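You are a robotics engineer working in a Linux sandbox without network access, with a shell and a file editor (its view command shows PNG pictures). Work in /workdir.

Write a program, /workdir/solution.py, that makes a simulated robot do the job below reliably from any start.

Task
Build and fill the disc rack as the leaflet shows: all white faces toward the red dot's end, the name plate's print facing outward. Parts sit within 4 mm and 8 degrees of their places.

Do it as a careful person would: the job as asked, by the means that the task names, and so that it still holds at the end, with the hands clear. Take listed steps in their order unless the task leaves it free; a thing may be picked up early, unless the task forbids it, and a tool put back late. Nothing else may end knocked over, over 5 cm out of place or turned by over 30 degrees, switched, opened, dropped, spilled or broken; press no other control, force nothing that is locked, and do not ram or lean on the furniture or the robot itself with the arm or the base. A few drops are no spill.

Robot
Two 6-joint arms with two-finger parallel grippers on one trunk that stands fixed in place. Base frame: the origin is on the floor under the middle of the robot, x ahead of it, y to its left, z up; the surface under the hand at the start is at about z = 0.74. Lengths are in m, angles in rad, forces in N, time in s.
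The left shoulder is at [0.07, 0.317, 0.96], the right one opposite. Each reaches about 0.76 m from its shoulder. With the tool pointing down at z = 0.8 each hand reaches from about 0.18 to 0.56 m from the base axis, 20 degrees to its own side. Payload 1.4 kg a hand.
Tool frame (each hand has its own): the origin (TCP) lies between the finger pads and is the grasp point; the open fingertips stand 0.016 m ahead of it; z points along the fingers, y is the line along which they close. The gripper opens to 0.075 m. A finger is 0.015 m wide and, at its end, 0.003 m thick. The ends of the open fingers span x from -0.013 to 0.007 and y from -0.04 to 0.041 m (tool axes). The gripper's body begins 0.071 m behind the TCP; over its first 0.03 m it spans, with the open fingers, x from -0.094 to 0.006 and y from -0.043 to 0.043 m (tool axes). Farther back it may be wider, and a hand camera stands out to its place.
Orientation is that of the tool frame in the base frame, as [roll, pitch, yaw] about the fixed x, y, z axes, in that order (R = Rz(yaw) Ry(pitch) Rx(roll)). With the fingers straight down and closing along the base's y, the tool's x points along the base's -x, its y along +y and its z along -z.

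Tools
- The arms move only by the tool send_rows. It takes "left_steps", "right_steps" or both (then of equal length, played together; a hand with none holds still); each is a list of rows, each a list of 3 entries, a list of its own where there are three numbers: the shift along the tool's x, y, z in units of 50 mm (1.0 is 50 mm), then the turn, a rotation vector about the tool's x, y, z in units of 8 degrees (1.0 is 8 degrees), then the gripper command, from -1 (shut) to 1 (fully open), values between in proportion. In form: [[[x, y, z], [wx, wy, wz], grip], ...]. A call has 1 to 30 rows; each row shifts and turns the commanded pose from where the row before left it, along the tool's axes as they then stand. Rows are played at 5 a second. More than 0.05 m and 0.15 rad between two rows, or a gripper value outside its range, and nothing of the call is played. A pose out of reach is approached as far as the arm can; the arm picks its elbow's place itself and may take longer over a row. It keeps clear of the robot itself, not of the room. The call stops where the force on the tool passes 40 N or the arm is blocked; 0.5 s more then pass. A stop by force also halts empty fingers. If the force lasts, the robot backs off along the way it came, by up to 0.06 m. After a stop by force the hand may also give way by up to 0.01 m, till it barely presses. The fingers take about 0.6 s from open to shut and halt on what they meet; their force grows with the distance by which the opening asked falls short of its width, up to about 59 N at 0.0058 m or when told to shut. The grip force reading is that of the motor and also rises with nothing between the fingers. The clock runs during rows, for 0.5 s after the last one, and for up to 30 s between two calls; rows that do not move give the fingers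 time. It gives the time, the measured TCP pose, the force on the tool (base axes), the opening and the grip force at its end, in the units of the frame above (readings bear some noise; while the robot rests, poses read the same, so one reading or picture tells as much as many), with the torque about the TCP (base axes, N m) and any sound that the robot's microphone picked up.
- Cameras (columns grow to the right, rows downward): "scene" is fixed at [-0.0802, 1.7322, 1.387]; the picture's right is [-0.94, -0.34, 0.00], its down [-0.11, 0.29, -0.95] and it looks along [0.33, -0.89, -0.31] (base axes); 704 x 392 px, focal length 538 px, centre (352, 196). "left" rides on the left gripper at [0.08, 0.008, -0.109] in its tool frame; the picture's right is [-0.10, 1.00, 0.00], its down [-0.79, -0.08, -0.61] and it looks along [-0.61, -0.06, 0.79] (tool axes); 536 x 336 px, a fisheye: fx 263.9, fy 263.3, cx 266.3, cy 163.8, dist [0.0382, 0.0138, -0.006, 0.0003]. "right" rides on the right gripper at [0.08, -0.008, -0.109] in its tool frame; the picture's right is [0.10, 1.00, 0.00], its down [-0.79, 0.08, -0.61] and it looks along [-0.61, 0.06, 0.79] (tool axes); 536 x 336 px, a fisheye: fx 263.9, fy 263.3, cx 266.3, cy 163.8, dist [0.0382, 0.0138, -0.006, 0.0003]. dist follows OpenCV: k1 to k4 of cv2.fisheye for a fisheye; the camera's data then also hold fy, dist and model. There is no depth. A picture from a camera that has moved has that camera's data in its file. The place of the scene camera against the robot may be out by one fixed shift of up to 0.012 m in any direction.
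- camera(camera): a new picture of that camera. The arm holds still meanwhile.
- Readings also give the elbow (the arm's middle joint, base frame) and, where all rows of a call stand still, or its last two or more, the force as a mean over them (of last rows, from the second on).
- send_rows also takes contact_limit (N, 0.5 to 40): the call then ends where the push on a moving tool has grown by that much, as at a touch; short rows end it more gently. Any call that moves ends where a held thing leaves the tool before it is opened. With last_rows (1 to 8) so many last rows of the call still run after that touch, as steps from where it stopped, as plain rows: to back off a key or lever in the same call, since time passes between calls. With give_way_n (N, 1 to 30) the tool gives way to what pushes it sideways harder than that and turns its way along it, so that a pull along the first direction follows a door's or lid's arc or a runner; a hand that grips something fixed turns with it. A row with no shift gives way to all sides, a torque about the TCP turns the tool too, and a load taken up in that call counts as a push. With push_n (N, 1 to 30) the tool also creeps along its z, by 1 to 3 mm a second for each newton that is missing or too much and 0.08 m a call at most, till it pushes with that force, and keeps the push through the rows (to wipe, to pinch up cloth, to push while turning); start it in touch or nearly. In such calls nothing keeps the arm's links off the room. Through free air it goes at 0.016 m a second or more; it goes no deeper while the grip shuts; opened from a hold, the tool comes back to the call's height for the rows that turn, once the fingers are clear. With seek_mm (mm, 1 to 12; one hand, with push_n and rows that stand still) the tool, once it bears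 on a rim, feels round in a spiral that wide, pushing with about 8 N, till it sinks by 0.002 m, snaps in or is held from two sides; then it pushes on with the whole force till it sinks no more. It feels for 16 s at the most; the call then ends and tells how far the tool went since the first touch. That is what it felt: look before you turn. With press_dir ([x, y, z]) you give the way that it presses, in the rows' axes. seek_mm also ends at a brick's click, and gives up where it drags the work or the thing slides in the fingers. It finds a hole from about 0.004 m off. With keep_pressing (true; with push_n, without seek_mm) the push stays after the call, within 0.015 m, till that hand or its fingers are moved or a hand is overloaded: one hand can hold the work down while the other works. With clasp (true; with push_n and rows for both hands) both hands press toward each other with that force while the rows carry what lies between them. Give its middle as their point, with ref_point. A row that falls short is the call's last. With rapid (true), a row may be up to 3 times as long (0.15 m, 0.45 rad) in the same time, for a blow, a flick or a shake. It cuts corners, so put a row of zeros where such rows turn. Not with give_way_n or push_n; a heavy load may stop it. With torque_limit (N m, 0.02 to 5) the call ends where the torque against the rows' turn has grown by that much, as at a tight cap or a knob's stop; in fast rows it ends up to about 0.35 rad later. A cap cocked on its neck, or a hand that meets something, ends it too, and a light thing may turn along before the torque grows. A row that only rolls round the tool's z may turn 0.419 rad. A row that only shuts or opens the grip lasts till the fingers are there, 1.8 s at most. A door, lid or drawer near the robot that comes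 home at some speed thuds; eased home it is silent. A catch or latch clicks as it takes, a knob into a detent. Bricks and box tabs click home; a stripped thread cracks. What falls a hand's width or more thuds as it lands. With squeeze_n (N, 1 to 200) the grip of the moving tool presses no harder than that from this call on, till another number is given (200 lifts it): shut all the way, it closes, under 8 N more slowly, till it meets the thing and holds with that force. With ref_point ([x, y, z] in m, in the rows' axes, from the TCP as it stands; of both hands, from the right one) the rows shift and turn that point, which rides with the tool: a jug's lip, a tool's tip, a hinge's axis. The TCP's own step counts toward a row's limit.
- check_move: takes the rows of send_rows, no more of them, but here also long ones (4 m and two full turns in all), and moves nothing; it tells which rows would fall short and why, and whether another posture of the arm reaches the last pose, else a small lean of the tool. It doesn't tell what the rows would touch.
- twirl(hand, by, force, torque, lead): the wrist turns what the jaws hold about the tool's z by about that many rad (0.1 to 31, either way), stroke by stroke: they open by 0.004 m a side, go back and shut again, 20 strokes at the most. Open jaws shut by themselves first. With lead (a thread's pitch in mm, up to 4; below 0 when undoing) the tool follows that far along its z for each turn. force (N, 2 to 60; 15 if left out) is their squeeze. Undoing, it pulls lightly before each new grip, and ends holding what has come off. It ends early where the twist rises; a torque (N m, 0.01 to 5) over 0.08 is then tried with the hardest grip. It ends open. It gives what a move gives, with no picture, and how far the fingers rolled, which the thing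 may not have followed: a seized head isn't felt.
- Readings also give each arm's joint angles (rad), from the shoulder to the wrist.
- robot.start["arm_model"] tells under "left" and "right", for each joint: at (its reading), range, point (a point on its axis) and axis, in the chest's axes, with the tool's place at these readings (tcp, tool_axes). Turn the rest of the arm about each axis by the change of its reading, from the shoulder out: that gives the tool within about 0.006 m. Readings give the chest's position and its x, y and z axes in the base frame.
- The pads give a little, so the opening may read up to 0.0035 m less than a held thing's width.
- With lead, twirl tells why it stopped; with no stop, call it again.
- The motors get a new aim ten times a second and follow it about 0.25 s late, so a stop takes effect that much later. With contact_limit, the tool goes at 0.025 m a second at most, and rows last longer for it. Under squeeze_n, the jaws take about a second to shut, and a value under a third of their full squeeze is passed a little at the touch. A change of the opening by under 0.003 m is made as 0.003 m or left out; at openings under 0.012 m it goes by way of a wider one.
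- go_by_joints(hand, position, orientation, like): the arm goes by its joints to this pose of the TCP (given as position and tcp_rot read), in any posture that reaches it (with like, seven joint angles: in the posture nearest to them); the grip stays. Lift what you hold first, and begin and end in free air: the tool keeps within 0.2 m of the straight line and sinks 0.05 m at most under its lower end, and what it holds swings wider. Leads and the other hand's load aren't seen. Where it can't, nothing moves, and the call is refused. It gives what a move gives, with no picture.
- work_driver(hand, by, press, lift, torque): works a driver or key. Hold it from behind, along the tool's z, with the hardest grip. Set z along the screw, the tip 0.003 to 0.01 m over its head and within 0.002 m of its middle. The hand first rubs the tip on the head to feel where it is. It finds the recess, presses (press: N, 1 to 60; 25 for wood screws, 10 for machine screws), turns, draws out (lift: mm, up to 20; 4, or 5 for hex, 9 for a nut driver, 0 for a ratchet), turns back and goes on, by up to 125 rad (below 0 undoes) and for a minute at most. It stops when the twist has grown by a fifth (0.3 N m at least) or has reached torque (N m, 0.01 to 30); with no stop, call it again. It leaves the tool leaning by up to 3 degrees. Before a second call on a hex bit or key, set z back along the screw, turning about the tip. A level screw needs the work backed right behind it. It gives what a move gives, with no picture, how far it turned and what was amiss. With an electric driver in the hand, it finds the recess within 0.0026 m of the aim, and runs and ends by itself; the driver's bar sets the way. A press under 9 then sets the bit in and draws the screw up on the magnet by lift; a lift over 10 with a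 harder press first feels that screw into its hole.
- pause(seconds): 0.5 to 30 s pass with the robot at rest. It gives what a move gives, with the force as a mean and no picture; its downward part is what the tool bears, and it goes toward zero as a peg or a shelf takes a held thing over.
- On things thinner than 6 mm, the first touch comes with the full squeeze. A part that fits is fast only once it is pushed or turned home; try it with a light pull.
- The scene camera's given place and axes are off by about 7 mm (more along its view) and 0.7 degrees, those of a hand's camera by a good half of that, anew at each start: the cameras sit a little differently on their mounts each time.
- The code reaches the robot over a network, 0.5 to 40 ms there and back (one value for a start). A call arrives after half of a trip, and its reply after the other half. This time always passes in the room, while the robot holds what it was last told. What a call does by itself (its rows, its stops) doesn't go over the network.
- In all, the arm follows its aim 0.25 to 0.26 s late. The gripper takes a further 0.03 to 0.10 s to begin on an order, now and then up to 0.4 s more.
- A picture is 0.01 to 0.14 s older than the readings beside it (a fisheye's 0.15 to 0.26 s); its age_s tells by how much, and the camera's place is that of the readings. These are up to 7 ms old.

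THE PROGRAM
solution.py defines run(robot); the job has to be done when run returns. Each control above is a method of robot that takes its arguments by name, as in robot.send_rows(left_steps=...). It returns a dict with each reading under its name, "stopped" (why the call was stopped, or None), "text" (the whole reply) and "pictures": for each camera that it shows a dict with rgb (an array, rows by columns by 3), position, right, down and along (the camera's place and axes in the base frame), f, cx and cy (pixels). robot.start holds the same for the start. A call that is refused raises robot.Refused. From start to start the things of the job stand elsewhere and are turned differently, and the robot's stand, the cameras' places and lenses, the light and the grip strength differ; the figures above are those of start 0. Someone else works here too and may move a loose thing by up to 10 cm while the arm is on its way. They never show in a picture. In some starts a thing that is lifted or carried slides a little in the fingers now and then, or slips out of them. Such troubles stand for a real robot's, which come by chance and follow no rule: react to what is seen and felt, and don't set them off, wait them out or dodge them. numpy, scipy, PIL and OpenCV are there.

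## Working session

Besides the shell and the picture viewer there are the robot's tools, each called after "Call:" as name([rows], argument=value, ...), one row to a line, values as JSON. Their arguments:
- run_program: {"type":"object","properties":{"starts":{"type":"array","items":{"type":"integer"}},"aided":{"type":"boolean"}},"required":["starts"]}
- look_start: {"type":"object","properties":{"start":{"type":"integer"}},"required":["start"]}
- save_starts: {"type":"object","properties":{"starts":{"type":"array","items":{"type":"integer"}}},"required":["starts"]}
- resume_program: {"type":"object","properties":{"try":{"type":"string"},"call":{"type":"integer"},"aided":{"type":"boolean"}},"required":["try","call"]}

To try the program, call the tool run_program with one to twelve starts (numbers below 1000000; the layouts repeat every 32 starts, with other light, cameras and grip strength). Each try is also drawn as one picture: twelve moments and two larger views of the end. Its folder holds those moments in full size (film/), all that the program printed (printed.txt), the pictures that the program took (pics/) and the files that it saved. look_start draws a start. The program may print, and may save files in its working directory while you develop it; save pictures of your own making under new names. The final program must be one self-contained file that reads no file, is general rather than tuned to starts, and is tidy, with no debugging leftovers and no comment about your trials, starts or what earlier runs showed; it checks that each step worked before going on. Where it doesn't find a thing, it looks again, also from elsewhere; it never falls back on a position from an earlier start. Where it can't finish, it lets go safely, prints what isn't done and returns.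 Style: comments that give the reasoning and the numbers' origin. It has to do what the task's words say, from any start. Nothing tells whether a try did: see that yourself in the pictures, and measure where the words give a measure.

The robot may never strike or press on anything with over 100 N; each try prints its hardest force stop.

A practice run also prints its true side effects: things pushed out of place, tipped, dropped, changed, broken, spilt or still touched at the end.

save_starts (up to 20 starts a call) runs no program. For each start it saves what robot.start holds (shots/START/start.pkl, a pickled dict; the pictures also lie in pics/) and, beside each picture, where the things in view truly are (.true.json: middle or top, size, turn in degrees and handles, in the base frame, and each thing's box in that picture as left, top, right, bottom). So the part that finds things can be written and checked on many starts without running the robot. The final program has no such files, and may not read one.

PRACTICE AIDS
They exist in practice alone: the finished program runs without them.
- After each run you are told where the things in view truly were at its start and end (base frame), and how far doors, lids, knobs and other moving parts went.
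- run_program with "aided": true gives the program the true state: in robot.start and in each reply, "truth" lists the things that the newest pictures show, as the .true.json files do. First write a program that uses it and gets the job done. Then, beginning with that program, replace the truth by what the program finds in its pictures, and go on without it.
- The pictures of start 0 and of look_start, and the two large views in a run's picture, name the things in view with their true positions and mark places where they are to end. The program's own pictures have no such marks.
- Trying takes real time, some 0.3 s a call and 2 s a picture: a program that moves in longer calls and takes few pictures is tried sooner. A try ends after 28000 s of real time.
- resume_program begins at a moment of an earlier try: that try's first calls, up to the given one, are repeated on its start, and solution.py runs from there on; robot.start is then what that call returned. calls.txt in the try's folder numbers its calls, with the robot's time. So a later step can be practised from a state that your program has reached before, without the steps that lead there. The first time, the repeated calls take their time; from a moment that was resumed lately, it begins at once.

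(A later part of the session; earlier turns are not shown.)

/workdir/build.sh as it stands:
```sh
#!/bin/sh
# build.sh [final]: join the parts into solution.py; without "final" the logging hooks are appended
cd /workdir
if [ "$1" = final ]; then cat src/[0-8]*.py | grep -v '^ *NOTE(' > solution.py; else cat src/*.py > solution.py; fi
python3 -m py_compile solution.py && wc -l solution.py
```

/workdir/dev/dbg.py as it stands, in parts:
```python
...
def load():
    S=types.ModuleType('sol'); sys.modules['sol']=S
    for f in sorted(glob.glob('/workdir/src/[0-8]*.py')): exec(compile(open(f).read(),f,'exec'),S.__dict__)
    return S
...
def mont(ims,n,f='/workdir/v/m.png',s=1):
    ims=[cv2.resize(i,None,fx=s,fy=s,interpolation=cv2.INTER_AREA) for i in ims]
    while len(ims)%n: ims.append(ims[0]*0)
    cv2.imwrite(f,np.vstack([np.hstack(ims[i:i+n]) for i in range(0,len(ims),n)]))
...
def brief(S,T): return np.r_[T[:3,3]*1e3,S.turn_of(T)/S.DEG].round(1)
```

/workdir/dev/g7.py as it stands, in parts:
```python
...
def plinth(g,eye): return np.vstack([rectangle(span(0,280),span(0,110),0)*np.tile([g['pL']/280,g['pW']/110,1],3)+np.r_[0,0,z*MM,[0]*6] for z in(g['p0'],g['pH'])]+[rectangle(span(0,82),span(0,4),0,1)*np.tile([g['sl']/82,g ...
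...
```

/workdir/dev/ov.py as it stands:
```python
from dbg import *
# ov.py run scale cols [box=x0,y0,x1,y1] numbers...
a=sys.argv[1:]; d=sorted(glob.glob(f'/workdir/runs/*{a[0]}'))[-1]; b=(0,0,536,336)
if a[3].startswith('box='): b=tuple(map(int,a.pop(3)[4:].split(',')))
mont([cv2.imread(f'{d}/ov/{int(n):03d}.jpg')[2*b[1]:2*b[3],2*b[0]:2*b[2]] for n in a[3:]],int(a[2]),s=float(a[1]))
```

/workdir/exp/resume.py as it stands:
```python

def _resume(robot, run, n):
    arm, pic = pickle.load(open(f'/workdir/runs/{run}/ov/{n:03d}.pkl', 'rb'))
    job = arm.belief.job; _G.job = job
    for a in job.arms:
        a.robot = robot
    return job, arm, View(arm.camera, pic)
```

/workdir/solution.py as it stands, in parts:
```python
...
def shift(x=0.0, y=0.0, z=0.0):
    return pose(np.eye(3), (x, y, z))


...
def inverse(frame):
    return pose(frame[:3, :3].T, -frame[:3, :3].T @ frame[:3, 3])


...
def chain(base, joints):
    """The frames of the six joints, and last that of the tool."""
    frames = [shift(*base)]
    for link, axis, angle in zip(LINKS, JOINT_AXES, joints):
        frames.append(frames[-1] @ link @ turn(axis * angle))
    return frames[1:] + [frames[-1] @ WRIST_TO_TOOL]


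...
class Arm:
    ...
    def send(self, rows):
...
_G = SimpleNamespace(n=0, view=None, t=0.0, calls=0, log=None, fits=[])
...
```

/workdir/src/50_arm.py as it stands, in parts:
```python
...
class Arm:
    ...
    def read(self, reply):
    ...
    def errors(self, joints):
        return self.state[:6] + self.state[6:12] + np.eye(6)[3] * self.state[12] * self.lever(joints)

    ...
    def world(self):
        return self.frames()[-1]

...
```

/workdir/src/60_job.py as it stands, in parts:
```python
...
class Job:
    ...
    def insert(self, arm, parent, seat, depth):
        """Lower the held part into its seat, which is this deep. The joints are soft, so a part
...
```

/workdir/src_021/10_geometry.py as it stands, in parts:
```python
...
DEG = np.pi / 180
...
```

Call:
run_program(starts=[99,104,116,105,114])

```text
start 99: the program ran to its end; ended at 1004 s after 816 calls; force stops 0; side effects: none; picture: runs/023_start99/film.png
truly, at the start (base frame, m): rack plinth middle [0.566, 0.237, 0.761], turned -101.0 degrees; rack rail middle [0.346, 0.27, 0.764], turned -66.0 degrees; divider middle [0.357, 0.556, 0.767], turned -96.0 degrees; divider middle [0.353, 0.52, 0.767], turned -96.0 degrees; divider middle [0.349, 0.485, 0.767], turned -96.0 degrees; divider middle [0.345, 0.449, 0.767], turned -96.0 degrees; divider middle [0.422, 0.549, 0.767], turned -96.0 degrees; divider middle [0.418, 0.513, 0.767], turned -96.0 degrees; divider middle [0.414, 0.477, 0.767], turned -96.0 degrees; name plate middle [0.47, 0.489, 0.761], turned -96.0 degrees; show disc middle [0.289, 0.062, 0.745], turned 155.0 degrees; show disc middle [0.392, 0.073, 0.745], turned -84.0 degrees; show disc middle [0.284, -0.109, 0.745], turned 81.0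 degrees; show disc middle [0.467, 0.02, 0.745], turned -92.0 degrees; show disc middle [0.494, -0.053, 0.745], turned -110.0 degrees; show disc middle [0.391, -0.235, 0.745], turned -93.0 degrees
truly, at the end (base frame, m): rack plinth middle [0.566, 0.237, 0.761], turned -101.0 degrees; rack rail middle [0.583, 0.234, 0.792], turned -101.0 degrees; divider middle [0.595, 0.291, 0.795], turned -101.0 degrees; divider middle [0.591, 0.272, 0.795], turned -101.0 degrees; divider middle [0.587, 0.253, 0.795], turned -101.0 degrees; name plate middle [0.525, 0.244, 0.774], turned -101.0 degrees; show disc middle [0.597, 0.301, 0.809], turned 169.0 degrees; show disc middle [0.589, 0.262, 0.809], turned 169.0 degrees; show disc middle [0.592, 0.281, 0.809], turned 169.0 degrees; show disc middle [0.582, 0.224, 0.809], turned 169.0 degrees; show disc middle [0.578, 0.205, 0.809], turned 169.0 degrees; show disc middle [0.585, 0.243, 0.809], turned -10.0 degrees; show disc middle [0.574, 0.186, 0.809], turned 170.0 degrees; show disc middle [0.571, 0.167, 0.809], turned -11.0 degrees; slotted block middle [0.403, 0.497, 0.748], turned -96.0 degrees
dropped name plate at [0.51 0.31 0.82]
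Trying again, as the name plate has slipped out of the fingers.
robot 1004s, real 1107s, cpu 138s, 262 pictures

start 104: the program ran to its end; ended at 193 s after 103 calls; force stops 12, the hardest at 40 N; side effects: none; picture: runs/023_start104/film.png
truly, at the start (base frame, m): rack plinth middle [0.516, 0.105, 0.761], turned -86.0 degrees; rack rail middle [0.323, 0.18, 0.764], turned -48.0 degrees; divider middle [0.429, 0.442, 0.767], turned -77.0 degrees; divider middle [0.437, 0.407, 0.767], turned -77.0 degrees; divider middle [0.445, 0.372, 0.767], turned -77.0 degrees; divider middle [0.454, 0.337, 0.767], turned -77.0 degrees; divider middle [0.493, 0.457, 0.767], turned -77.0 degrees; divider middle [0.501, 0.422, 0.767], turned -77.0 degrees; divider middle [0.51, 0.387, 0.767], turned -77.0 degrees; name plate middle [0.558, 0.417, 0.761], turned -77.0 degrees; show disc middle [0.748, -0.266, 0.745], turned 124.0 degrees; show disc middle [0.411, -0.151, 0.745], turned -65.0 degrees; show disc middle [0.333, 0.024, 0.745], turned 105.0 degrees; show disc middle [0.492, -0.088, 0.745], turned -90.0 degrees; show disc middle [0.508, -0.214, 0.745], turned -116.0 degrees; show disc middle [0.398, -0.051, 0.745], turned -172.0 degrees
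truly, at the end (base frame, m): rack plinth middle [0.516, 0.105, 0.761], turned -86.0 degrees; rack rail middle [0.297, -0.053, 0.764], turned 120.0 degrees; divider middle [0.429, 0.442, 0.767], turned -77.0 degrees; divider middle [0.437, 0.407, 0.767], turned -77.0 degrees; divider middle [0.445, 0.372, 0.767], turned -77.0 degrees; divider middle [0.454, 0.337, 0.767], turned -77.0 degrees; divider middle [0.493, 0.457, 0.767], turned -77.0 degrees; divider middle [0.501, 0.422, 0.767], turned -77.0 degrees; divider middle [0.51, 0.387, 0.767], turned -77.0 degrees; name plate middle [0.558, 0.417, 0.761], turned -77.0 degrees; show disc middle [0.748, -0.266, 0.745], turned 124.0 degrees; show disc middle [0.411, -0.151, 0.745], turned -65.0 degrees; show disc middle [0.333, 0.024, 0.745], turned 105.0 degrees; show disc middle [0.492, -0.088, 0.745], turned -90.0 degrees; show disc middle [0.508, -0.214, 0.745], turned -116.0 degrees; show disc middle [0.398, -0.051, 0.745], turned -172.0 degrees
Trying again, as stopped in row 2 (left hand): the force on the tool passed its limit at 40 N (the readings are from after the stop); the commanded pose is now the measured one.
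Trying again, as stopped in row 4 (left hand): the force on the tool passed its limit at 40 N (the readings are from after the stop); the commanded pose is now the measured one.
Trying again, as stopped in row 3 (left hand): the force on the tool passed its limit at 40 N (the readings are from after the stop); the commanded pose is now the measured one.
Trying again, as stopped in row 2 (left hand): the force on the tool passed its limit at 40 N (the readings are from after the stop); the commanded pose is now the measured one.
Trying again, as stopped in row 3 (left hand): the force on the tool passed its limit at 40 N (the readings are from after the stop); the commanded pose is now the measured one.
Trying again, as stopped in row 3 (left hand): the force on the tool passed its limit at 40 N (the readings are from after the stop); the commanded pose is now the measured one.
Trying again, as stopped in row 3 (left hand): the force on the tool passed its limit at 40 N (the readings are from after the stop); the commanded pose is now the measured one.
Trying again, as stopped in row 3 (left hand): the force on the tool passed its limit at 40 N (the readings are from after the stop); the commanded pose is now the measured one.
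Trying again, as stopped in row 3 (left hand): the force on the tool passed its limit at 40 N (the readings are from after the stop); the commanded pose is now the measured one.
Trying again, as stopped in row 3 (left hand): the force on the tool passed its limit at 40 N (the readings are from after the stop); the commanded pose is now the measured one.
Trying again, as stopped in row 2 (left hand): the force on the tool passed its limit at 40 N (the readings are from after the stop); the commanded pose is now the measured one.
Giving up, as stopped in row 3 (left hand): the force on the tool passed its limit at 40 N (the readings are from after the stop); the commanded pose is now the measured one.
Not put in: rail, divider no. 1, divider no. 2, divider no. 3, divider no. 4, divider no. 5, divider no. 6, divider no. 7, disc no. 1, disc no. 2, disc no. 3, disc no. 4, disc no. 5, disc no. 6, disc no. 7, disc no. 8, name plate.
robot 193s, real 181s, cpu 54s, 27 pictures

start 116: the program ran to its end; ended at 847 s after 646 calls; force stops 0; side effects: none; picture: runs/023_start116/film.png
truly, at the start (base frame, m): rack plinth middle [0.603, 0.171, 0.761], turned -97.0 degrees; rack rail middle [0.41, 0.155, 0.764], turned -45.0 degrees; divider middle [0.424, 0.483, 0.767], turned -84.0 degrees; divider middle [0.427, 0.448, 0.767], turned -84.0 degrees; divider middle [0.431, 0.412, 0.767], turned -84.0 degrees; divider middle [0.434, 0.376, 0.767], turned -84.0 degrees; divider middle [0.489, 0.49, 0.767], turned -84.0 degrees; divider middle [0.493, 0.454, 0.767], turned -84.0 degrees; divider middle [0.496, 0.418, 0.767], turned -84.0 degrees; name plate middle [0.548, 0.442, 0.761], turned -84.0 degrees; show disc middle [0.37, 0.009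, 0.745], turned -151.0 degrees; show disc middle [0.424, -0.072, 0.745], turned -114.0 degrees; show disc middle [0.63, -0.147, 0.745], turned 2.0 degrees; show disc middle [0.507, -0.024, 0.745], turned -84.0 degrees; show disc middle [0.482, -0.142, 0.745], turned -97.0 degrees; show disc middle [0.725, -0.068, 0.745], turned 173.0 degrees
truly, at the end (base frame, m): rack plinth middle [0.513, 0.182, 0.761], turned -96.0 degrees; rack rail middle [0.531, 0.179, 0.792], turned -96.0 degrees; divider middle [0.537, 0.237, 0.795], turned -96.0 degrees; divider middle [0.532, 0.199, 0.795], turned -96.0 degrees; divider middle [0.531, 0.179, 0.795], turned -95.0 degrees; divider middle [0.529, 0.16, 0.795], turned -95.0 degrees; divider middle [0.527, 0.14, 0.795], turned -95.0 degrees; divider middle [0.525, 0.121, 0.795], turned -95.0 degrees; name plate middle [0.491, 0.195, 0.77], turned -104.0 degrees; show disc middle [0.538, 0.247, 0.809], turned -6.0 degrees; show disc middle [0.534, 0.208, 0.809], turned 174.0 degrees; show disc middle [0.526, 0.13, 0.809], turned 176.0 degrees; show disc middle [0.53, 0.17, 0.809], turned 175.0 degrees; show disc middle [0.532, 0.19, 0.809], turned 174.0 degrees; show disc middle [0.525, 0.112, 0.809], turned 175.0 degrees; show disc middle [0.528, 0.15, 0.809], turned -5.0 degrees
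dropped name plate at [0.48 0.18 0.91]
Trying again, as the name plate has slipped out of the fingers.
Trying again, as the name plate is not where it was.
Trying again, as the right hand stays 9 mm off its aim at the name plate.
Trying again, as the name plate is out of reach.
Trying again, as the name plate is out of reach.
Trying again, as the name plate is out of reach.
Trying again, as the name plate is out of reach.
Trying again, as the name plate is out of reach.
Trying again, as the name plate is out of reach.
Trying again, as the name plate is out of reach.
Trying again, as the name plate is out of reach.
Giving up, as the name plate is out of reach.
Not put in: name plate.
robot 847s, real 949s, cpu 125s, 208 pictures

start 105: the program ran to its end; ended at 933 s after 709 calls; force stops 0; side effects: none; picture: runs/023_start105/film.png
truly, at the start (base frame, m): rack plinth middle [0.422, 0.23, 0.761], turned -91.0 degrees; rack rail middle [0.222, 0.202, 0.764], turned -121.0 degrees; divider middle [0.324, 0.534, 0.767], turned -72.0 degrees; divider middle [0.336, 0.5, 0.767], turned -72.0 degrees; divider middle [0.347, 0.465, 0.767], turned -72.0 degrees; divider middle [0.358, 0.431, 0.767], turned -72.0 degrees; divider middle [0.387, 0.554, 0.767], turned -72.0 degrees; divider middle [0.398, 0.52, 0.767], turned -72.0 degrees; divider middle [0.41, 0.486, 0.767], turned -72.0 degrees; name plate middle [0.455, 0.52, 0.761], turned -72.0 degrees; show disc middle [0.254, -0.019, 0.745], turned -20.0 degrees; show disc middle [0.18, -0.032, 0.745], turned -102.0 degrees; show disc middle [0.369, -0.186, 0.745], turned -22.0 degrees; show disc middle [0.401, 0.021, 0.745], turned -70.0 degrees; show disc middle [0.343, -0.096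, 0.745], turned -70.0 degrees; show disc middle [0.24, -0.159, 0.745], turned -92.0 degrees
truly, at the end (base frame, m): rack plinth middle [0.422, 0.23, 0.761], turned -91.0 degrees; rack rail middle [0.439, 0.23, 0.792], turned -91.0 degrees; divider middle [0.44, 0.289, 0.795], turned -91.0 degrees; divider middle [0.44, 0.269, 0.795], turned -91.0 degrees; divider middle [0.439, 0.23, 0.795], turned -91.0 degrees; name plate middle [0.505, 0.503, 0.742], turned -72.0 degrees; show disc middle [0.44, 0.279, 0.809], turned -1.0 degrees; show disc middle [0.44, 0.299, 0.809], turned -1.0 degrees; show disc middle [0.44, 0.221, 0.809], turned -1.0 degrees; show disc middle [0.44, 0.24, 0.809], turned 179.0 degrees; show disc middle [0.44, 0.259, 0.809], turned 179.0 degrees; show disc middle [0.438, 0.162, 0.809], turned 179.0 degrees; show disc middle [0.438, 0.201, 0.809], turned 179.0 degrees; show disc middle [0.439, 0.182, 0.809], turned 179.0 degrees; slotted block middle [0.391, 0.499, 0.748], turned -72.0 degrees; leaflet middle [0.673, 0.341, 0.873], turned -115.0 degrees
Trying again, as the disc no. 6 is not where it was.
Trying again, as the disc no. 6 is not where it was.
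dropped name plate at [0.48 0.47 0.81]
Trying again, as the name plate has slipped out of the fingers.
Trying again, as the name plate is out of reach.
Trying again, as the name plate is out of reach.
Trying again, as the name plate is out of reach.
Trying again, as the name plate is out of reach.
Trying again, as the name plate is out of reach.
Trying again, as the name plate is out of reach.
Trying again, as the name plate is out of reach.
Trying again, as the name plate is out of reach.
Trying again, as the name plate is out of reach.
Trying again, as the name plate is out of reach.
Giving up, as the name plate is out of reach.
Not put in: name plate.
robot 932s, real 1025s, cpu 158s, 228 pictures

start 114: the program ran to its end; ended at 1012 s after 749 calls; force stops 0; side effects: none; picture: runs/023_start114/film.png
truly, at the start (base frame, m): rack plinth middle [0.625, -0.082, 0.761], turned 46.0 degrees; rack rail middle [0.445, -0.042, 0.764], turned -136.0 degrees; divider middle [0.6, 0.188, 0.767], turned -136.0 degrees; divider middle [0.574, 0.163, 0.767], turned -136.0 degrees; divider middle [0.548, 0.138, 0.767], turned -136.0 degrees; divider middle [0.522, 0.113, 0.767], turned -136.0 degrees; divider middle [0.646, 0.14, 0.767], turned -136.0 degrees; divider middle [0.62, 0.115, 0.767], turned -136.0 degrees; divider middle [0.594, 0.09, 0.767], turned -136.0 degrees; name plate middle [0.644, 0.064, 0.761], turned -136.0 degrees; show disc middle [0.286, -0.388, 0.745], turned -125.0 degrees; show disc middle [0.247, -0.232, 0.745], turned -151.0 degrees; show disc middle [0.261, -0.029, 0.745], turned 28.0 degrees; show disc middle [0.436, -0.153, 0.745], turned -134.0 degrees; show disc middle [0.354, -0.343, 0.745], turned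 -159.0 degrees; show disc middle [0.514, -0.416, 0.745], turned -131.0 degrees
truly, at the end (base frame, m): rack plinth middle [0.403, -0.028, 0.761], turned 46.0 degrees; rack rail middle [0.389, -0.016, 0.792], turned -134.0 degrees; divider middle [0.348, -0.058, 0.795], turned -134.0 degrees; divider middle [0.362, -0.044, 0.795], turned -134.0 degrees; divider middle [0.375, -0.03, 0.795], turned -134.0 degrees; divider middle [0.389, -0.016, 0.795], turned -134.0 degrees; divider middle [0.403, -0.002, 0.795], turned -134.0 degrees; divider middle [0.416, 0.012, 0.795], turned -134.0 degrees; divider middle [0.43, 0.026, 0.795], turned -134.0 degrees; name plate middle [0.146, 0.107, 0.048], turned 139.0 degrees; show disc middle [0.41, 0.004, 0.809], turned 136.0 degrees; show disc middle [0.368, -0.037, 0.809], turned 136.0 degrees; show disc middle [0.341, -0.065, 0.809], turned 136.0 degrees; show disc middle [0.355, -0.052, 0.809], turned -44.0 degrees; show disc middle [0.423, 0.019, 0.809], turned -44.0 degrees; show disc middle [0.437, 0.033, 0.809], turned 136.0 degrees
dropped name plate at [0.39 0.02 0.92]
Trying again, as the name plate has slipped out of the fingers.
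Trying again, as the fingers shut to 0 mm at the name plate.
Trying again, as the fingers shut to 0 mm at the name plate.
Trying again, as the name plate is out of reach.
Trying again, as the name plate is out of reach.
Trying again, as the name plate is out of reach.
Trying again, as the name plate is out of reach.
Trying again, as the name plate is out of reach.
Trying again, as the name plate is out of reach.
Trying again, as the name plate is out of reach.
Trying again, as the name plate is out of reach.
Giving up, as the name plate is out of reach.
Not put in: name plate.
robot 1012s, real 1116s, cpu 160s, 233 pictures
```

```bash
cd /workdir/dev && cat > f.sh <<'EOF'
#!/bin/bash
# f.sh run from to file width
sed 's/  */ /g; s/\[ /[/g' /workdir/runs/*$1/${4:-log}.txt | awk -v a=$2 -v b=$3 '$1+0>=a && $1+0<=b' | cut -c1-${5:-140}
EOF
chmod +x f.sh; ./f.sh 023_start104 0 150; ./f.sh 023_start104 95 145 moves
```

```text
5s c3 p3 stock 6 discs lost lef:0.93 rig:0.98 lef:0.98 pli:0.82 pli:0.98 pli:0.00 pli:0.86 hol:0.00 hol:0.00 hol:0.00 hol:0.78 hol:0.00 hol:
12s c6 p4 stock 6 discs lost lef:0.97 pli:0.96 hol:0.77 rai:0.81 dis:0.96 dis:0.92 dis:0.00 dis:0.00 dis:0.00 dis:0.00 dis:0.00 dis:0.00 dis
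20s c10 p5 stock 2 discs lost rig:0.94 pli:0.94 hol:0.74 rai:0.70 dis:1.00 dis:0.85 dis:1.00 dis:0.00 dis:0.71 dis:0.00 dis:0.71 dis:0.00 di
25s c13 p6 stock 2 discs lost rig:0.93 pli:0.83 hol:0.00 rai:0.00 dis:0.88 dis:1.00 dis:0.76 dis:0.66 dis:0.66 dis:0.75 dis:0.78 dis:0.00 di
33s c17 p7 stock 2 discs lost lef:0.88 pli:1.00 hol:0.81 rai:0.96 dis:0.81 dis:0.87 dis:0.69 dis:0.00 dis:0.00 dis:0.00 dis:0.00 dis:0.00 di
42s c21 p8 stock 1 discs lost rig:0.97 pli:0.93 hol:0.81 rai:0.75 dis:0.00 dis:0.00 dis:0.00 dis:0.00 dis:0.71 dis:1.00 dis:0.00 dis:0.92 di
50s c25 p9 stock 1 discs lost lef:0.95 pli:0.71 hol:0.79 rai:0.00 dis:0.00 dis:0.00 dis:0.00 dis:0.00 dis:0.00 dis:0.00 dis:0.00 dis:0.00 di
58s c29 p10 stock 1 discs lost rig:0.98 pli:0.89 hol:0.00 rai:0.00 dis:1.00 dis:0.00 dis:0.71 dis:0.70 dis:0.63 dis:0.70 dis:0.00 dis:0.89 d
66s c33 p11 stock 1 discs lost lef:0.97 pli:0.95 hol:0.91 rai:0.00 dis:1.00 dis:0.00 dis:0.00 dis:0.58 dis:0.63 dis:0.00 dis:0.77 dis:0.00 d
71s c36 p12 stock 1 discs lost lef:0.97 pli:1.00 hol:0.00 rai:0.00 dis:0.91 dis:0.00 dis:0.66 dis:0.64 dis:0.71 dis:0.68 dis:0.00 dis:0.00 d
79s c40 p13 stock 1 discs lost rig:0.90 pli:0.91 hol:0.00 rai:0.00 dis:0.95 dis:1.00 dis:0.66 dis:0.66 dis:0.89 dis:0.65 dis:0.00 dis:0.00 d
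84s c43 p14 stock 1 discs lost rig:0.98 pli:0.85 hol:0.00 rai:0.00 dis:0.00 dis:0.00 dis:0.00 dis:1.00 dis:0.71 dis:0.87 dis:0.94 dis:0.71 d
91s c47 p15 stock 1 discs lost lef:0.92 pli:0.98 hol:0.76 rai:0.87 dis:0.00 dis:0.00 dis:0.00 dis:0.00 dis:0.00 dis:0.00 dis:0.00 dis:0.00 d
96s c50 p16 stock 1 discs lost lef:0.98 pli:1.00 hol:0.82 rai:0.00 dis:0.00 dis:0.00 dis:0.00 dis:0.00 dis:0.00 dis:0.00 dis:0.00 dis:0.00 d
102s c53 p17 stock 1 discs lost lef:0.96 pli:0.99 hol:0.79 rai:0.74 dis:0.90 dis:0.84 dis:0.61 dis:0.61 dis:0.70 dis:0.69 dis:0.00 dis:0.00 
110s c57 p18 stock 1 discs lost rig:0.98 pli:0.92 hol:0.75 rai:0.62 dis:1.00 dis:0.98 dis:1.00 dis:0.89 dis:0.00 dis:0.70 dis:0.00 dis:0.60 
115s c60 p19 stock 0 discs lost rig:0.97 pli:0.00 hol:0.74 rai:0.65 dis:0.00 dis:0.94 dis:0.00 dis:0.00 dis:0.00 dis:0.00 dis:0.00 dis:0.66 
115s c60 p19 PLAN rail left 0.37 left 0.29 4 4 
134s c64 p20 aim rail [2.9 2.9 -1.3 0.3 0.2 -0.3] rai:0.79 rai:0.00
137s c67 p21 aim rail [1.5 2.4 -1.6 0. 0.1 0.1] rai:0.79 rai:0.00
138s c69 p22 aim rail [-0.1 -0.3 -2.3 0.4 -0.2 0.1] rai:0.77 rai:0.00
141s c72 p23 aim rail [-0.8 -0.8 0.9 0. -0.2 -0. ] rai:0.78 rai:0.00
143s c74 p24 aim rail [-0.6 -0.6 0.8 -0.1 -0.2 -0.1] rai:0.79 rai:0.00
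145s c76 p25 aim rail [0.1 0.9 1.8 -0.1 -0.1 -0.1] rai:0.75 rai:0.00
95.3 c48 left 10 {} [530.4 437.1 1004.5] [17. 35.3 40.5 76.5 1.6 -2.7] [-8.1 -3. -3.1] 15.5
96.3 c49 left 2 {} [530.4 437.2 1004.5] [17. 35.3 40.4 76.5 1.6 -2.7] [-7.8 -2.2 -3.6] 15.5
100.8 c51 left 12 {} [447.6 127.9 945.8] [-23.1 41.2 41.8 91.4 1.3 -2.6] [-0.7 0.2 -0.1] 15.5
101.8 c52 left 2 {} [446.8 127.9 944.5] [-23.2 41.3 42. 91.3 1.4 -2.5] [-5.8 2.4 -3.4] 15.5
107.2 c54 left 12 {} [323.9 400.7 994.3] [20.4 8.1 78.3 89.5 -0.2 2.4] [4.3 2.1 3.4] 15.5
109.6 c55 right 9 {} [406.6 -257.7 944.7] [6.2 32.9 57.5 95. -1.1 1.7] [-6.7 -1.3 -2.5] 15.1
110.5 c56 right 2 {} [406.8 -257.6 944.1] [6.2 33.1 57.4 95.1 -1.1 1.7] [-5.1 -1. -1.4] 15.1
114.1 c58 right 6 {} [276.3 -194. 928.6] [24.7 23.3 81.7 96. -1.5 1.8] [5.6 2. 0.2] 15.1
115.0 c59 right 2 {} [276.2 -193.6 928.6] [24.8 23.3 81.7 96. -1.5 1.9] [-0.4 -0.2 -1.5] 15.1
128.8 c61 right 9 {} [292.1 -410.9 973.6] [-25.8 6.9 85. 88.7 -1. -2.2] [0.6 -0.2 -1.8] 15.1
132.6 c62 left 16 {} [322.5 167.1 824.5] [-20.6 11.4 115.7 43.7 -2.5 -63.6] [-0.1 1.1 2.4] 34.6
133.6 c63 left 2 {} [321.5 165.4 823.4] [-21.1 11.4 116.1 43.2 -2.7 -63.8] [2.2 0.4 1.3] 34.6
135.8 c65 left 4 {} [316.9 166.5 792.9] [-21.2 15.1 120.6 34.5 -2.8 -64.4] [-0.2 0.7 1.7] 34.6
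136.8 c66 left 2 {} [320.2 164.8 791. ] [-21.1 16.2 119.6 34.5 -2.4 -64.4] [-3.1 2.1 0.9] 34.6
138.5 c68 left 2 {} [317.5 165.8 791.1] [-21.1 15.9 120. 34.7 -2.4 -64.3] [5. -0.4 -3.2] 34.6
140.3 c70 left 2 {} [316.8 165.9 792.2] [-21.1 15.6 120. 35.1 -2.4 -64.3] [1.8 -0.5 -2.3] 34.6
141.3 c71 left 2 {} [316.6 166.1 794.1] [-21. 15. 120.3 35. -2.2 -64.1] [3.2 -2.1 -1.7] 34.6
143.1 c73 left 2 {} [317.1 166.2 793.6] [-20.9 15.1 120.3 34.8 -2.2 -64. ] [-2.2 -0.3 0.9] 34.6
145.0 c75 left 3 {} [317.8 164.9 779.1] [-21.1 18.1 120.9 31.3 -2.2 -64.1] [0.1 0.5 1.9] 34.6
```

```bash
cd /workdir/dev && ./f.sh 023_start104 146 175 log 110; ./f.sh 023_start104 145.5 170 moves; python ov.py 023_start104 0.6 2 19 25 26 27
```

```text
154s c82 p26 aim plinth [-8. -5.7 -1.3 0.7 -0.7 0.3] pli:0.86 rai:0.85
156s c84 p27 SHIFTED plinth pli:0.00 pli:0.87
156s c84 p27 aim plinth [-9.7 -6.7 -5.1 0.6 -1.1 -0. ] rai:0.84
159s c85 p27 STOPPED stopped in row 2 (left hand): the force on the tool passed its limit at 40 N (the reading
159s c85 p27 SETBACK stopped in row 2 (left hand): the force on the tool passed its limit at 40 N (the reading
160s c86 p27 STOPPED stopped in row 4 (left hand): the force on the tool passed its limit at 40 N (the reading
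160s c86 p27 SETBACK stopped in row 4 (left hand): the force on the tool passed its limit at 40 N (the reading
160s c86 p27 PLAN rail left 0 left 1.5 4 4 
162s c87 p27 STOPPED stopped in row 3 (left hand): the force on the tool passed its limit at 40 N (the reading
162s c87 p27 SETBACK stopped in row 3 (left hand): the force on the tool passed its limit at 40 N (the reading
162s c87 p27 PLAN rail left 0 left 1.82 4 4 
163s c88 p27 STOPPED stopped in row 2 (left hand): the force on the tool passed its limit at 40 N (the reading
163s c88 p27 SETBACK stopped in row 2 (left hand): the force on the tool passed its limit at 40 N (the reading
163s c88 p27 PLAN rail left 0 left 2.09 4 4 
165s c89 p27 STOPPED stopped in row 3 (left hand): the force on the tool passed its limit at 40 N (the reading
165s c89 p27 SETBACK stopped in row 3 (left hand): the force on the tool passed its limit at 40 N (the reading
166s c90 p27 STOPPED stopped in row 3 (left hand): the force on the tool passed its limit at 40 N (the reading
166s c90 p27 SETBACK stopped in row 3 (left hand): the force on the tool passed its limit at 40 N (the reading
167s c91 p27 STOPPED stopped in row 3 (left hand): the force on the tool passed its limit at 40 N (the reading
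167s c91 p27 SETBACK stopped in row 3 (left hand): the force on the tool passed its limit at 40 N (the reading
167s c91 p27 PLAN rail left 0 left 3.12 4 4 
169s c92 p27 STOPPED stopped in row 3 (left hand): the force on the tool passed its limit at 40 N (the reading
169s c92 p27 SETBACK stopped in row 3 (left hand): the force on the tool passed its limit at 40 N (the reading
170s c93 p27 STOPPED stopped in row 3 (left hand): the force on the tool passed its limit at 40 N (the reading
170s c93 p27 SETBACK stopped in row 3 (left hand): the force on the tool passed its limit at 40 N (the reading
170s c93 p27 PLAN rail left 0 left 3.84 4 4 
171s c94 p27 STOPPED stopped in row 3 (left hand): the force on the tool passed its limit at 40 N (the reading
171s c94 p27 SETBACK stopped in row 3 (left hand): the force on the tool passed its limit at 40 N (the reading
171s c94 p27 PLAN rail left 0 left 4.14 4 4 
172s c95 p27 STOPPED stopped in row 2 (left hand): the force on the tool passed its limit at 40 N (the reading
172s c95 p27 SETBACK stopped in row 2 (left hand): the force on the tool passed its limit at 40 N (the reading
172s c95 p27 PLAN rail left 0 left 4.48 4 4 
173s c96 p27 STOPPED stopped in row 3 (left hand): the force on the tool passed its limit at 40 N (the reading
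173s c96 p27 SETBACK stopped in row 3 (left hand): the force on the tool passed its limit at 40 N (the reading
146.7 c77 left 1 {} [316.8 165.5 773.8] [-21.3 18.9 121.5 30. -2.6 -64.5] [-4.2 2. 1.7] 34.6
147.8 c78 left 3 {} [316.7 165.4 773.6] [-21.2 18.8 121.7 29.7 -2.4 -64.5] [3.6 -0.7 3.5] 30.2
149.2 c79 left 4 {} [313.9 167.3 812.1] [-21.1 11.7 119.1 40. -2.5 -64.3] [2.7 -1.2 -5.9] 30.2
153.4 c80 left 18 {} [529. 97.7 852.6] [-21.2 58.8 31.4 77.7 -0.2 -27. ] [-9.2 3.4 -2. ] 30.2
154.3 c81 left 2 {} [528.4 97. 854.3] [-21.3 59. 30.6 78.4 -0.3 -26.9] [-9.4 3.1 -1.5] 30.2
155.6 c83 left 2 {} [535.7 93. 857. ] [-21.4 61.8 24.7 80.9 -0.1 -26.6] [-10.8 4.6 -1.6] 30.2
158.6 c85 left 2 {} [552.6 85. 843.8] [-21.5 65.8 20.2 78.9 0. -26.6] [-6. 3.7 -8.2] 30.2
160.5 c86 left 4 {} [554. 85.9 868.9] [-21.3 62.8 20.4 79.8 0. -26.7] [-2.7 0.7 -1.5] 30.2
161.9 c87 left 3 {} [549.2 86.3 848.5] [-21.5 65.2 20.2 80. -0. -26.6] [-11.7 4.2 -8.3] 30.2
163.1 c88 left 2 {} [553.4 84.6 854.5] [-21.5 64.6 20. 79.4 0. -26.7] [6.6 -2.7 -2.5] 30.2
164.8 c89 left 3 {} [545. 87.9 836.4] [-21.5 66.2 20.8 80.1 -0. -26.7] [0.4 0.5 -2.2] 30.2
165.9 c90 left 4 {} [549.4 86. 843.9] [-21.5 65.7 20.3 79.7 0.1 -26.6] [3.9 -1.9 -3.7] 30.2
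167.0 c91 left 4 {} [551.1 86. 854.9] [-21.4 64.2 20.7 79.6 -0. -26.7] [11. -4.5 0.8] 30.2
168.6 c92 left 3 {} [546.1 87.6 839.4] [-21.5 66.1 20.3 80.3 -0. -26.6] [7.1 -2.7 -3.3] 30.2
169.6 c93 left 4 {} [547.2 87.1 846.3] [-21.5 64.9 21.2 79.8 -0. -26.7] [11.1 -4.4 -2. ] 30.2
```

View /workdir/v/m.png

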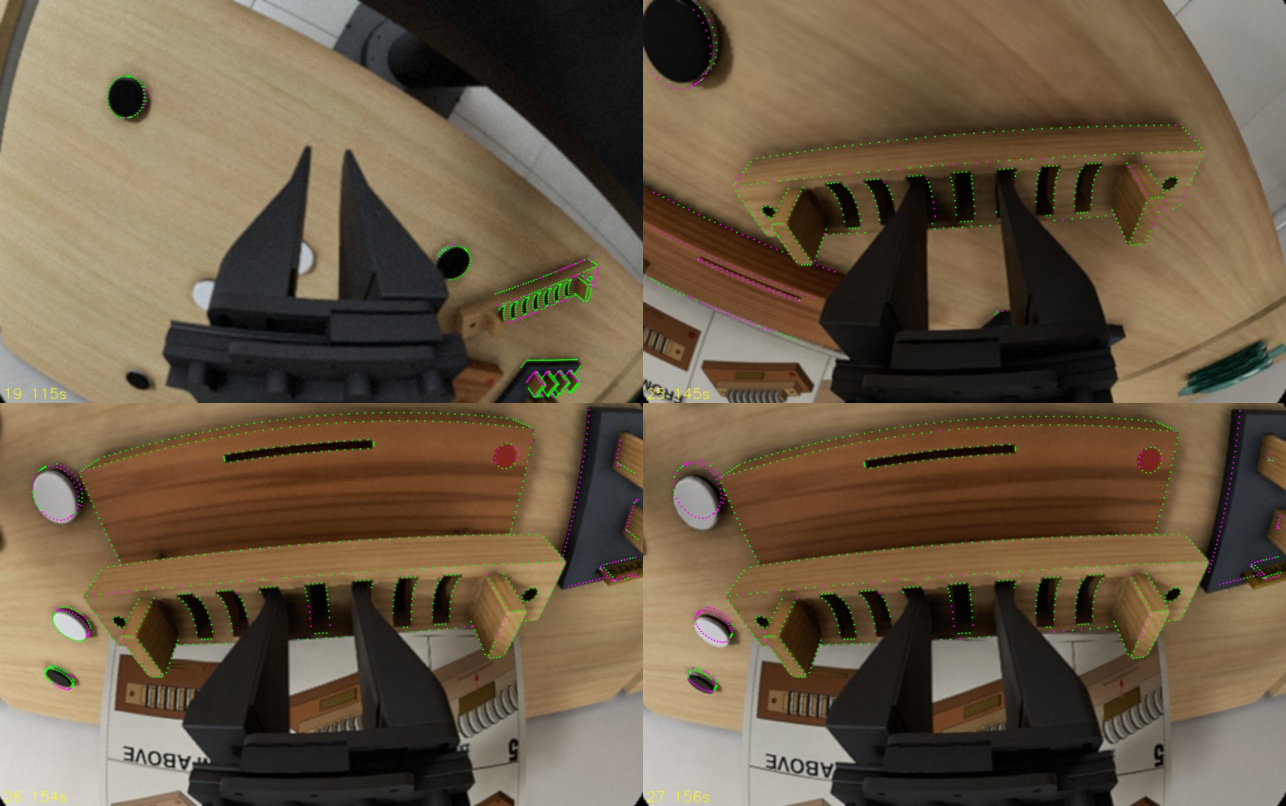

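```bash
cd /workdir/dev && python - <<'EOF'
import glob,re,numpy as np,pickle
for run in sorted(glob.glob('/workdir/runs/0[12]*')):
    try: L=open(run+'/moves.txt').read().splitlines()
    except: continue
    R=[]
    for l in L:
        g=re.findall(r'\[([^\]]*)\]',l)
        if len(g)>=3:
            try: R.append([float(x) for s in g[-3:] for x in s.split()])
            except: pass
    R=np.array([r for r in R if len(r)==12])
    if len(R) and R[:,5].min()<27:
        i=R[:,5].argmin(); print(run[-12:],'n<27:',(R[:,5]<27).sum(),'n<21:',(R[:,5]<21).sum(),R[i,3:7],'maxF',np.linalg.norm(R[R[:,5]<27,9:],axis=1).max().round(1), open(run+'/log.txt').read().count('passed its limit'))
d=pickle.load(open('/workdir/shots/8/start.pkl','rb')); print([ (j['at'],j['range']) for j in d['arm_model']['left']['joints']] if 'joints' in d['arm_model']['left'] else d['arm_model']['left'])
EOF
./f.sh 023_start104 170 200 moves | tail -9; python - <<'EOF'
import sys; sys.path.insert(0,'/workdir/dev')
from dbg import *
S=load(); from sol import *
for n in (20,26,27):
    arm,pic=pickle.load(open(f'/workdir/runs/023_start104/ov/{n:03d}.pkl','rb')); print(arm.errors(arm.joints)/DEG, brief(S,arm.belief.job.plinth.world()))
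EOF
```

```text
/017_start13 n<27: 43 n<21: 43 [-12.4  81.7   0.   82.1] maxF 35.2 8
/018_start11 n<27: 3 n<21: 0 [-4.9 68.8 26.  47.5] maxF 14.0 0
/018_start32 n<27: 1 n<21: 0 [35.  68.7 25.8 67.8] maxF 8.4 0
/018_start36 n<27: 40 n<21: 31 [26.3 88.8  5.3 49. ] maxF 17.1 0
/018_start38 n<27: 6 n<21: 0 [-14.6  49.7  21.9  99.5] maxF 10.7 0
/018_start45 n<27: 16 n<21: 2 [-12.1  67.3  18.   96.3] maxF 12.1 0
/018_start51 n<27: 13 n<21: 9 [-17.9  71.3   9.  100.7] maxF 12.0 0
/018_start52 n<27: 4 n<21: 0 [-19.5  60.6  21.   70.5] maxF 8.8 0
/021_start50 n<27: 16 n<21: 16 [-33.7  78.4   7.4  70.4] maxF 9.4 0
/021_start67 n<27: 6 n<21: 1 [-7.7 65.1 20.2 81.5] maxF 11.8 0
/021_start68 n<27: 2 n<21: 2 [-25.9  55.1   7.1  93.8] maxF 5.8 0
/021_start71 n<27: 2 n<21: 0 [20.9 47.2 23.6 92.7] maxF 9.2 0
/021_start72 n<27: 5 n<21: 4 [ 3.6 50.1 15.2 90.3] maxF 11.8 0
/021_start75 n<27: 9 n<21: 7 [-2.8 77.7 11.  57.2] maxF 11.4 0
/021_start77 n<27: 3 n<21: 0 [-13.2  66.1  23.2  53.3] maxF 10.1 0
023_start104 n<27: 15 n<21: 11 [-21.5  64.6  20.   79.4] maxF 14.9 24
023_start105 n<27: 2 n<21: 2 [24.4 84.   1.3 53.8] maxF 5.2 0
023_start114 n<27: 10 n<21: 10 [-33.6  76.5  13.6  65.3] maxF 9.8 0
023_start116 n<27: 1 n<21: 0 [51.2 68.8 26.8 36.8] maxF 2.4 0
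/023_start99 n<27: 27 n<21: 1 [-7.5 64.9 20.6 81.4] maxF 13.3 0
{'at': [0.01658, 0.12427, 0.0, 1.65091, 1.36572, 1.57795, 0.01204], 'range': [[-2.58309, 3.01942], [-1.53589, 2.05949], [0.0, 0.0], [0.03491, 3.05433], [-1.53589, 1.53589], [0.03491, 3.10669], [-2.05949, 2.05949]], 'point': [[0.06, 0.3, -0.0409], [0.08, 0.2996, 0.0], [0.08, 0.2996, 0.0], [0.1127, 0.2991, 0.262], [0.3648, 0.2949, 0.271], [0.4043, 0.2943, 0.197], [0.3648, 0.2952, 0.1617]], 'axis': [[0.0, 0.0, -1.0], [0.0167, 0.9999, 0.0], [0.0, 0.0, 0.0], [0.0167, 0.9999, 0.0], [0.0167, 0.9999, 0.0], [0.9999, -0.0167, 0.0006], [-0.0008, -0.0072, 1.0]], 'slides': [False, False, False, False, False, False, False], 'tcp': [0.3209, 0.2963, 0.0307], 'tool_axes': [[-1.0, 0.0047, -0.0007], [0.0047, 1.0, 0.0072], [0.0008, 0.0072, -1.0]]}
170.8 c94 left 3 {} [550.8 85.2 849.8] [-21.5 65.1 20.1 79.7 0.1 -26.6] [4.5 -1.2 -3.8] 30.2
171.9 c95 left 2 {} [546.7 87.1 845.5] [-21.6 65.2 20.8 80.1 -0.3 -26.7] [10.8 -3.8 -2.1] 30.2
173.3 c96 left 3 {} [548. 88.1 848.4] [-21.4 65. 20.6 80.2 -0.1 -26.6] [12.8 -5.4 -1.2] 30.2
178.3 c97 left 22 {} [284. -74.5 818.3] [-62.3 36.7 79.4 55.7 6.6 85.2] [3.3 -5.6 -2.6] 30.2
179.5 c98 left 3 {} [283. -77.5 797.5] [-62.6 38.8 81.2 51.3 6.7 86. ] [-0.4 0.2 0.8] 30.2
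181.0 c99 left 5 {} [282.5 -79.1 777.5] [-62.6 41.4 81.9 48.1 7.1 85.8] [-1.7 2.4 5.1] 30.2
182.5 c100 left 2 {} [281.3 -78.3 775.1] [-62.7 41.8 81.6 48.5 7. 85.9] [-2. 3.3 1. ] 34.2
183.6 c101 left 3 {} [280.6 -74.4 805.9] [-62.5 38.1 80. 54.4 7.1 85.9] [-0.3 0.5 -2.6] 34.2
192.6 c103 left 39 {} [330.9 396.4 981.3] [20.5 5.5 83.9 82.6 2.1 1.8] [4.6 1.7 1.6] 34.2
[ 2.009  0.505  1.042  5.916 -1.871  0.795] [497.3 128.2 740.    0.   -0.  -83.3]
[ 2.021  0.838  0.755  5.956 -1.988  0.804] [496.8 128.3 740.    0.   -0.  -83.2]
[ 2.043  1.148  0.659  6.271 -2.068  0.817] [501.4 125.1 740.    0.   -0.  -83.6]
```

```bash
cd /workdir/runs/023_start104; ls . film; sed -n 84,90p calls.txt; cd /workdir/dev; python - <<'EOF'
from dbg import *
f=sorted(glob.glob('/workdir/runs/023_start104/film/*'))
ims=[cv2.imread(x) for x in f]; print([i.shape for i in ims][-3:]); mont([ims[9],ims[10]],2)
EOF
```

```text
.:
calls.txt
film
film.png
log.txt
moves.txt
ov
pics
printed.txt
solution.py

film:
00_0s.png
01_16s.png
02_38s.png
03_55s.png
04_70s.png
05_83s.png
06_101s.png
07_114s.png
08_136s.png
09_153s.png
10_181s.png
11_193s.png
84 155.7 s camera
85 158.6 s send_rows
86 160.5 s send_rows
87 161.9 s send_rows
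88 163.1 s send_rows
89 164.8 s send_rows
90 165.9 s send_rows
[(400, 640, 3), (400, 640, 3), (400, 640, 3)]
```

View /workdir/v/m.png

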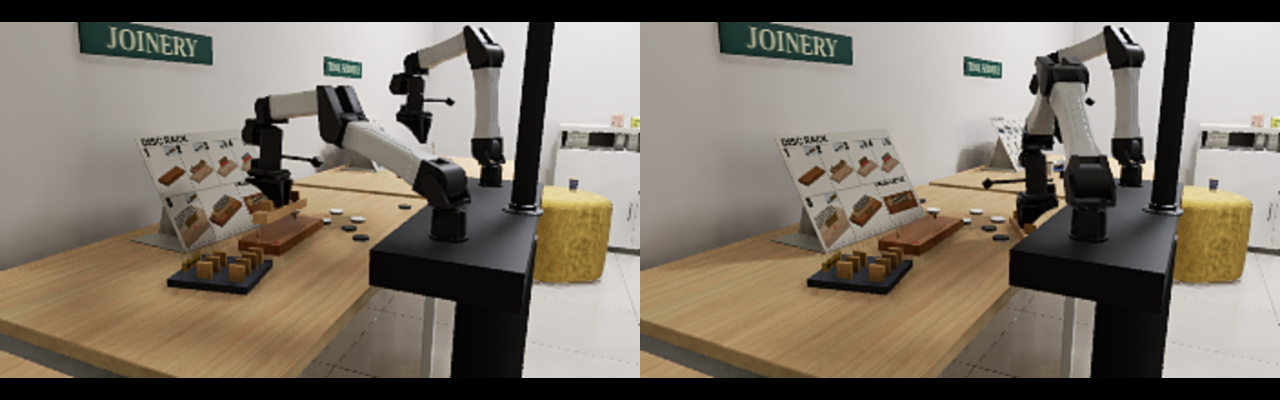

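```bash
cd /workdir && cat > exp/sing.py <<'EOF'

def _run(robot):
    job, arm, view = _resume(robot, '023_start104', 27)
    def go(elbow, step):
        j0 = arm.joints.copy(); d = elbow * DEG - j0[2]; j1 = j0 + np.array([0, -d / 2, d, -d / 2, 0, 0])
        P = [chain(arm.base, j)[-1] for j in np.linspace(j0, j1, 2 + int(abs(d) / (step * DEG)))]
        t = _G.t
        r = arm.send([inverse(a) @ b for a, b in zip(P, P[1:])] + [shift()])
        print(elbow, step, len(P) - 1, '%.1fs' % (_G.t - t), (arm.joints[1:4] / DEG).round(1), arm.force, (r['stopped'] or '')[:60])
        if r['stopped']: open('stop.txt', 'a').write(r['text'] + '\n')
    for e, s in ((15, 1), (30, 1), (15, 3), (30, 3), (15, 8), (30, 8), (15, 20), (35, 3), (22, 20), (40, 20), (8, 1), (40, 10)):
        go(e, s)
EOF
./build.sh && cat exp/resume.py exp/sing.py >> solution.py
```

```text
1804 solution.py
```

Call:
resume_program(try="023_start104", call=84)

```text
start 104: the program ran to its end; ended at 177 s after 12 calls; force stops 5, the hardest at 40 N; side effects: rack rail is still touched; picture: runs/024_start104/film.png
truly, at the start (base frame, m): rack plinth middle [0.516, 0.105, 0.761], turned -86.0 degrees; rack rail middle [0.323, 0.18, 0.764], turned -48.0 degrees; divider middle [0.429, 0.442, 0.767], turned -77.0 degrees; divider middle [0.437, 0.407, 0.767], turned -77.0 degrees; divider middle [0.445, 0.372, 0.767], turned -77.0 degrees; divider middle [0.454, 0.337, 0.767], turned -77.0 degrees; divider middle [0.493, 0.457, 0.767], turned -77.0 degrees; divider middle [0.501, 0.422, 0.767], turned -77.0 degrees; divider middle [0.51, 0.387, 0.767], turned -77.0 degrees; name plate middle [0.558, 0.417, 0.761], turned -77.0 degrees; show disc middle [0.748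, -0.266, 0.745], turned 124.0 degrees; show disc middle [0.411, -0.151, 0.745], turned -65.0 degrees; show disc middle [0.333, 0.024, 0.745], turned 105.0 degrees; show disc middle [0.492, -0.088, 0.745], turned -90.0 degrees; show disc middle [0.508, -0.214, 0.745], turned -116.0 degrees; show disc middle [0.398, -0.051, 0.745], turned -172.0 degrees
truly, at the end (base frame, m): rack plinth middle [0.516, 0.105, 0.761], turned -86.0 degrees; rack rail middle [0.547, 0.102, 0.824], turned -86.0 degrees; divider middle [0.429, 0.442, 0.767], turned -77.0 degrees; divider middle [0.437, 0.407, 0.767], turned -77.0 degrees; divider middle [0.445, 0.372, 0.767], turned -77.0 degrees; divider middle [0.454, 0.337, 0.767], turned -77.0 degrees; divider middle [0.493, 0.457, 0.767], turned -77.0 degrees; divider middle [0.501, 0.422, 0.767], turned -77.0 degrees; divider middle [0.51, 0.387, 0.767], turned -77.0 degrees; name plate middle [0.558, 0.417, 0.761], turned -77.0 degrees; show disc middle [0.748, -0.266, 0.745], turned 124.0 degrees; show disc middle [0.411, -0.151, 0.745], turned -65.0 degrees; show disc middle [0.333, 0.024, 0.745], turned 105.0 degrees; show disc middle [0.492, -0.088, 0.745], turned -90.0 degrees; show disc middle [0.508, -0.214, 0.745], turned -116.0 degrees; show disc middle [0.398, -0.051, 0.745], turned -172.0 degrees
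15 1 10 157.7s [64.7 20.8 79.9] [11.8 -4.  -1. ] stopped in row 7 (left hand): the force on the tool passed i
30 1 10 2.7s [59.8 30.8 75.6] [11.  -4.5 -0.8] 
15 3 6 2.7s [66.9 21.8 78.7] [-3.6  1.6 -6.3] stopped in row 7 (left hand): the force on the tool passed i
30 3 3 1.3s [62.7 29.6 74.2] [12.9 -5.7 -2.8] 
15 8 2 1.3s [67.2 17.9 77.7] [-9.3  2.   7.5] 
30 8 2 1.1s [63.5 28.6 75.3] [12.7 -5.3 -2.5] 
15 20 1 1.0s [68.5 16.8 79.5] [-15.    7.1  -2.2] 
35 3 7 0.9s [67.6 21.4 77.7] [-6.7  3.1 -6.5] stopped in row 1 (left hand): the force on the tool passed i
22 20 1 1.1s [67.9 20.8 77.8] [11.2 -4.7  0.2] stopped in row 2 (left hand): the force on the tool passed i
40 20 1 0.9s [59.  39.6 69.1] [11.  -3.7 -3. ] 
8 1 32 5.2s [68.8 20.5 78.4] [ 6.9 -3.1 -3.2] stopped in row 24 (left hand): the force on the tool passed 
40 10 2 1.2s [58.9 40.7 68.6] [10.7 -5.6 -2.1] 
robot 177s, real 18s, cpu 1s, 0 pictures
```

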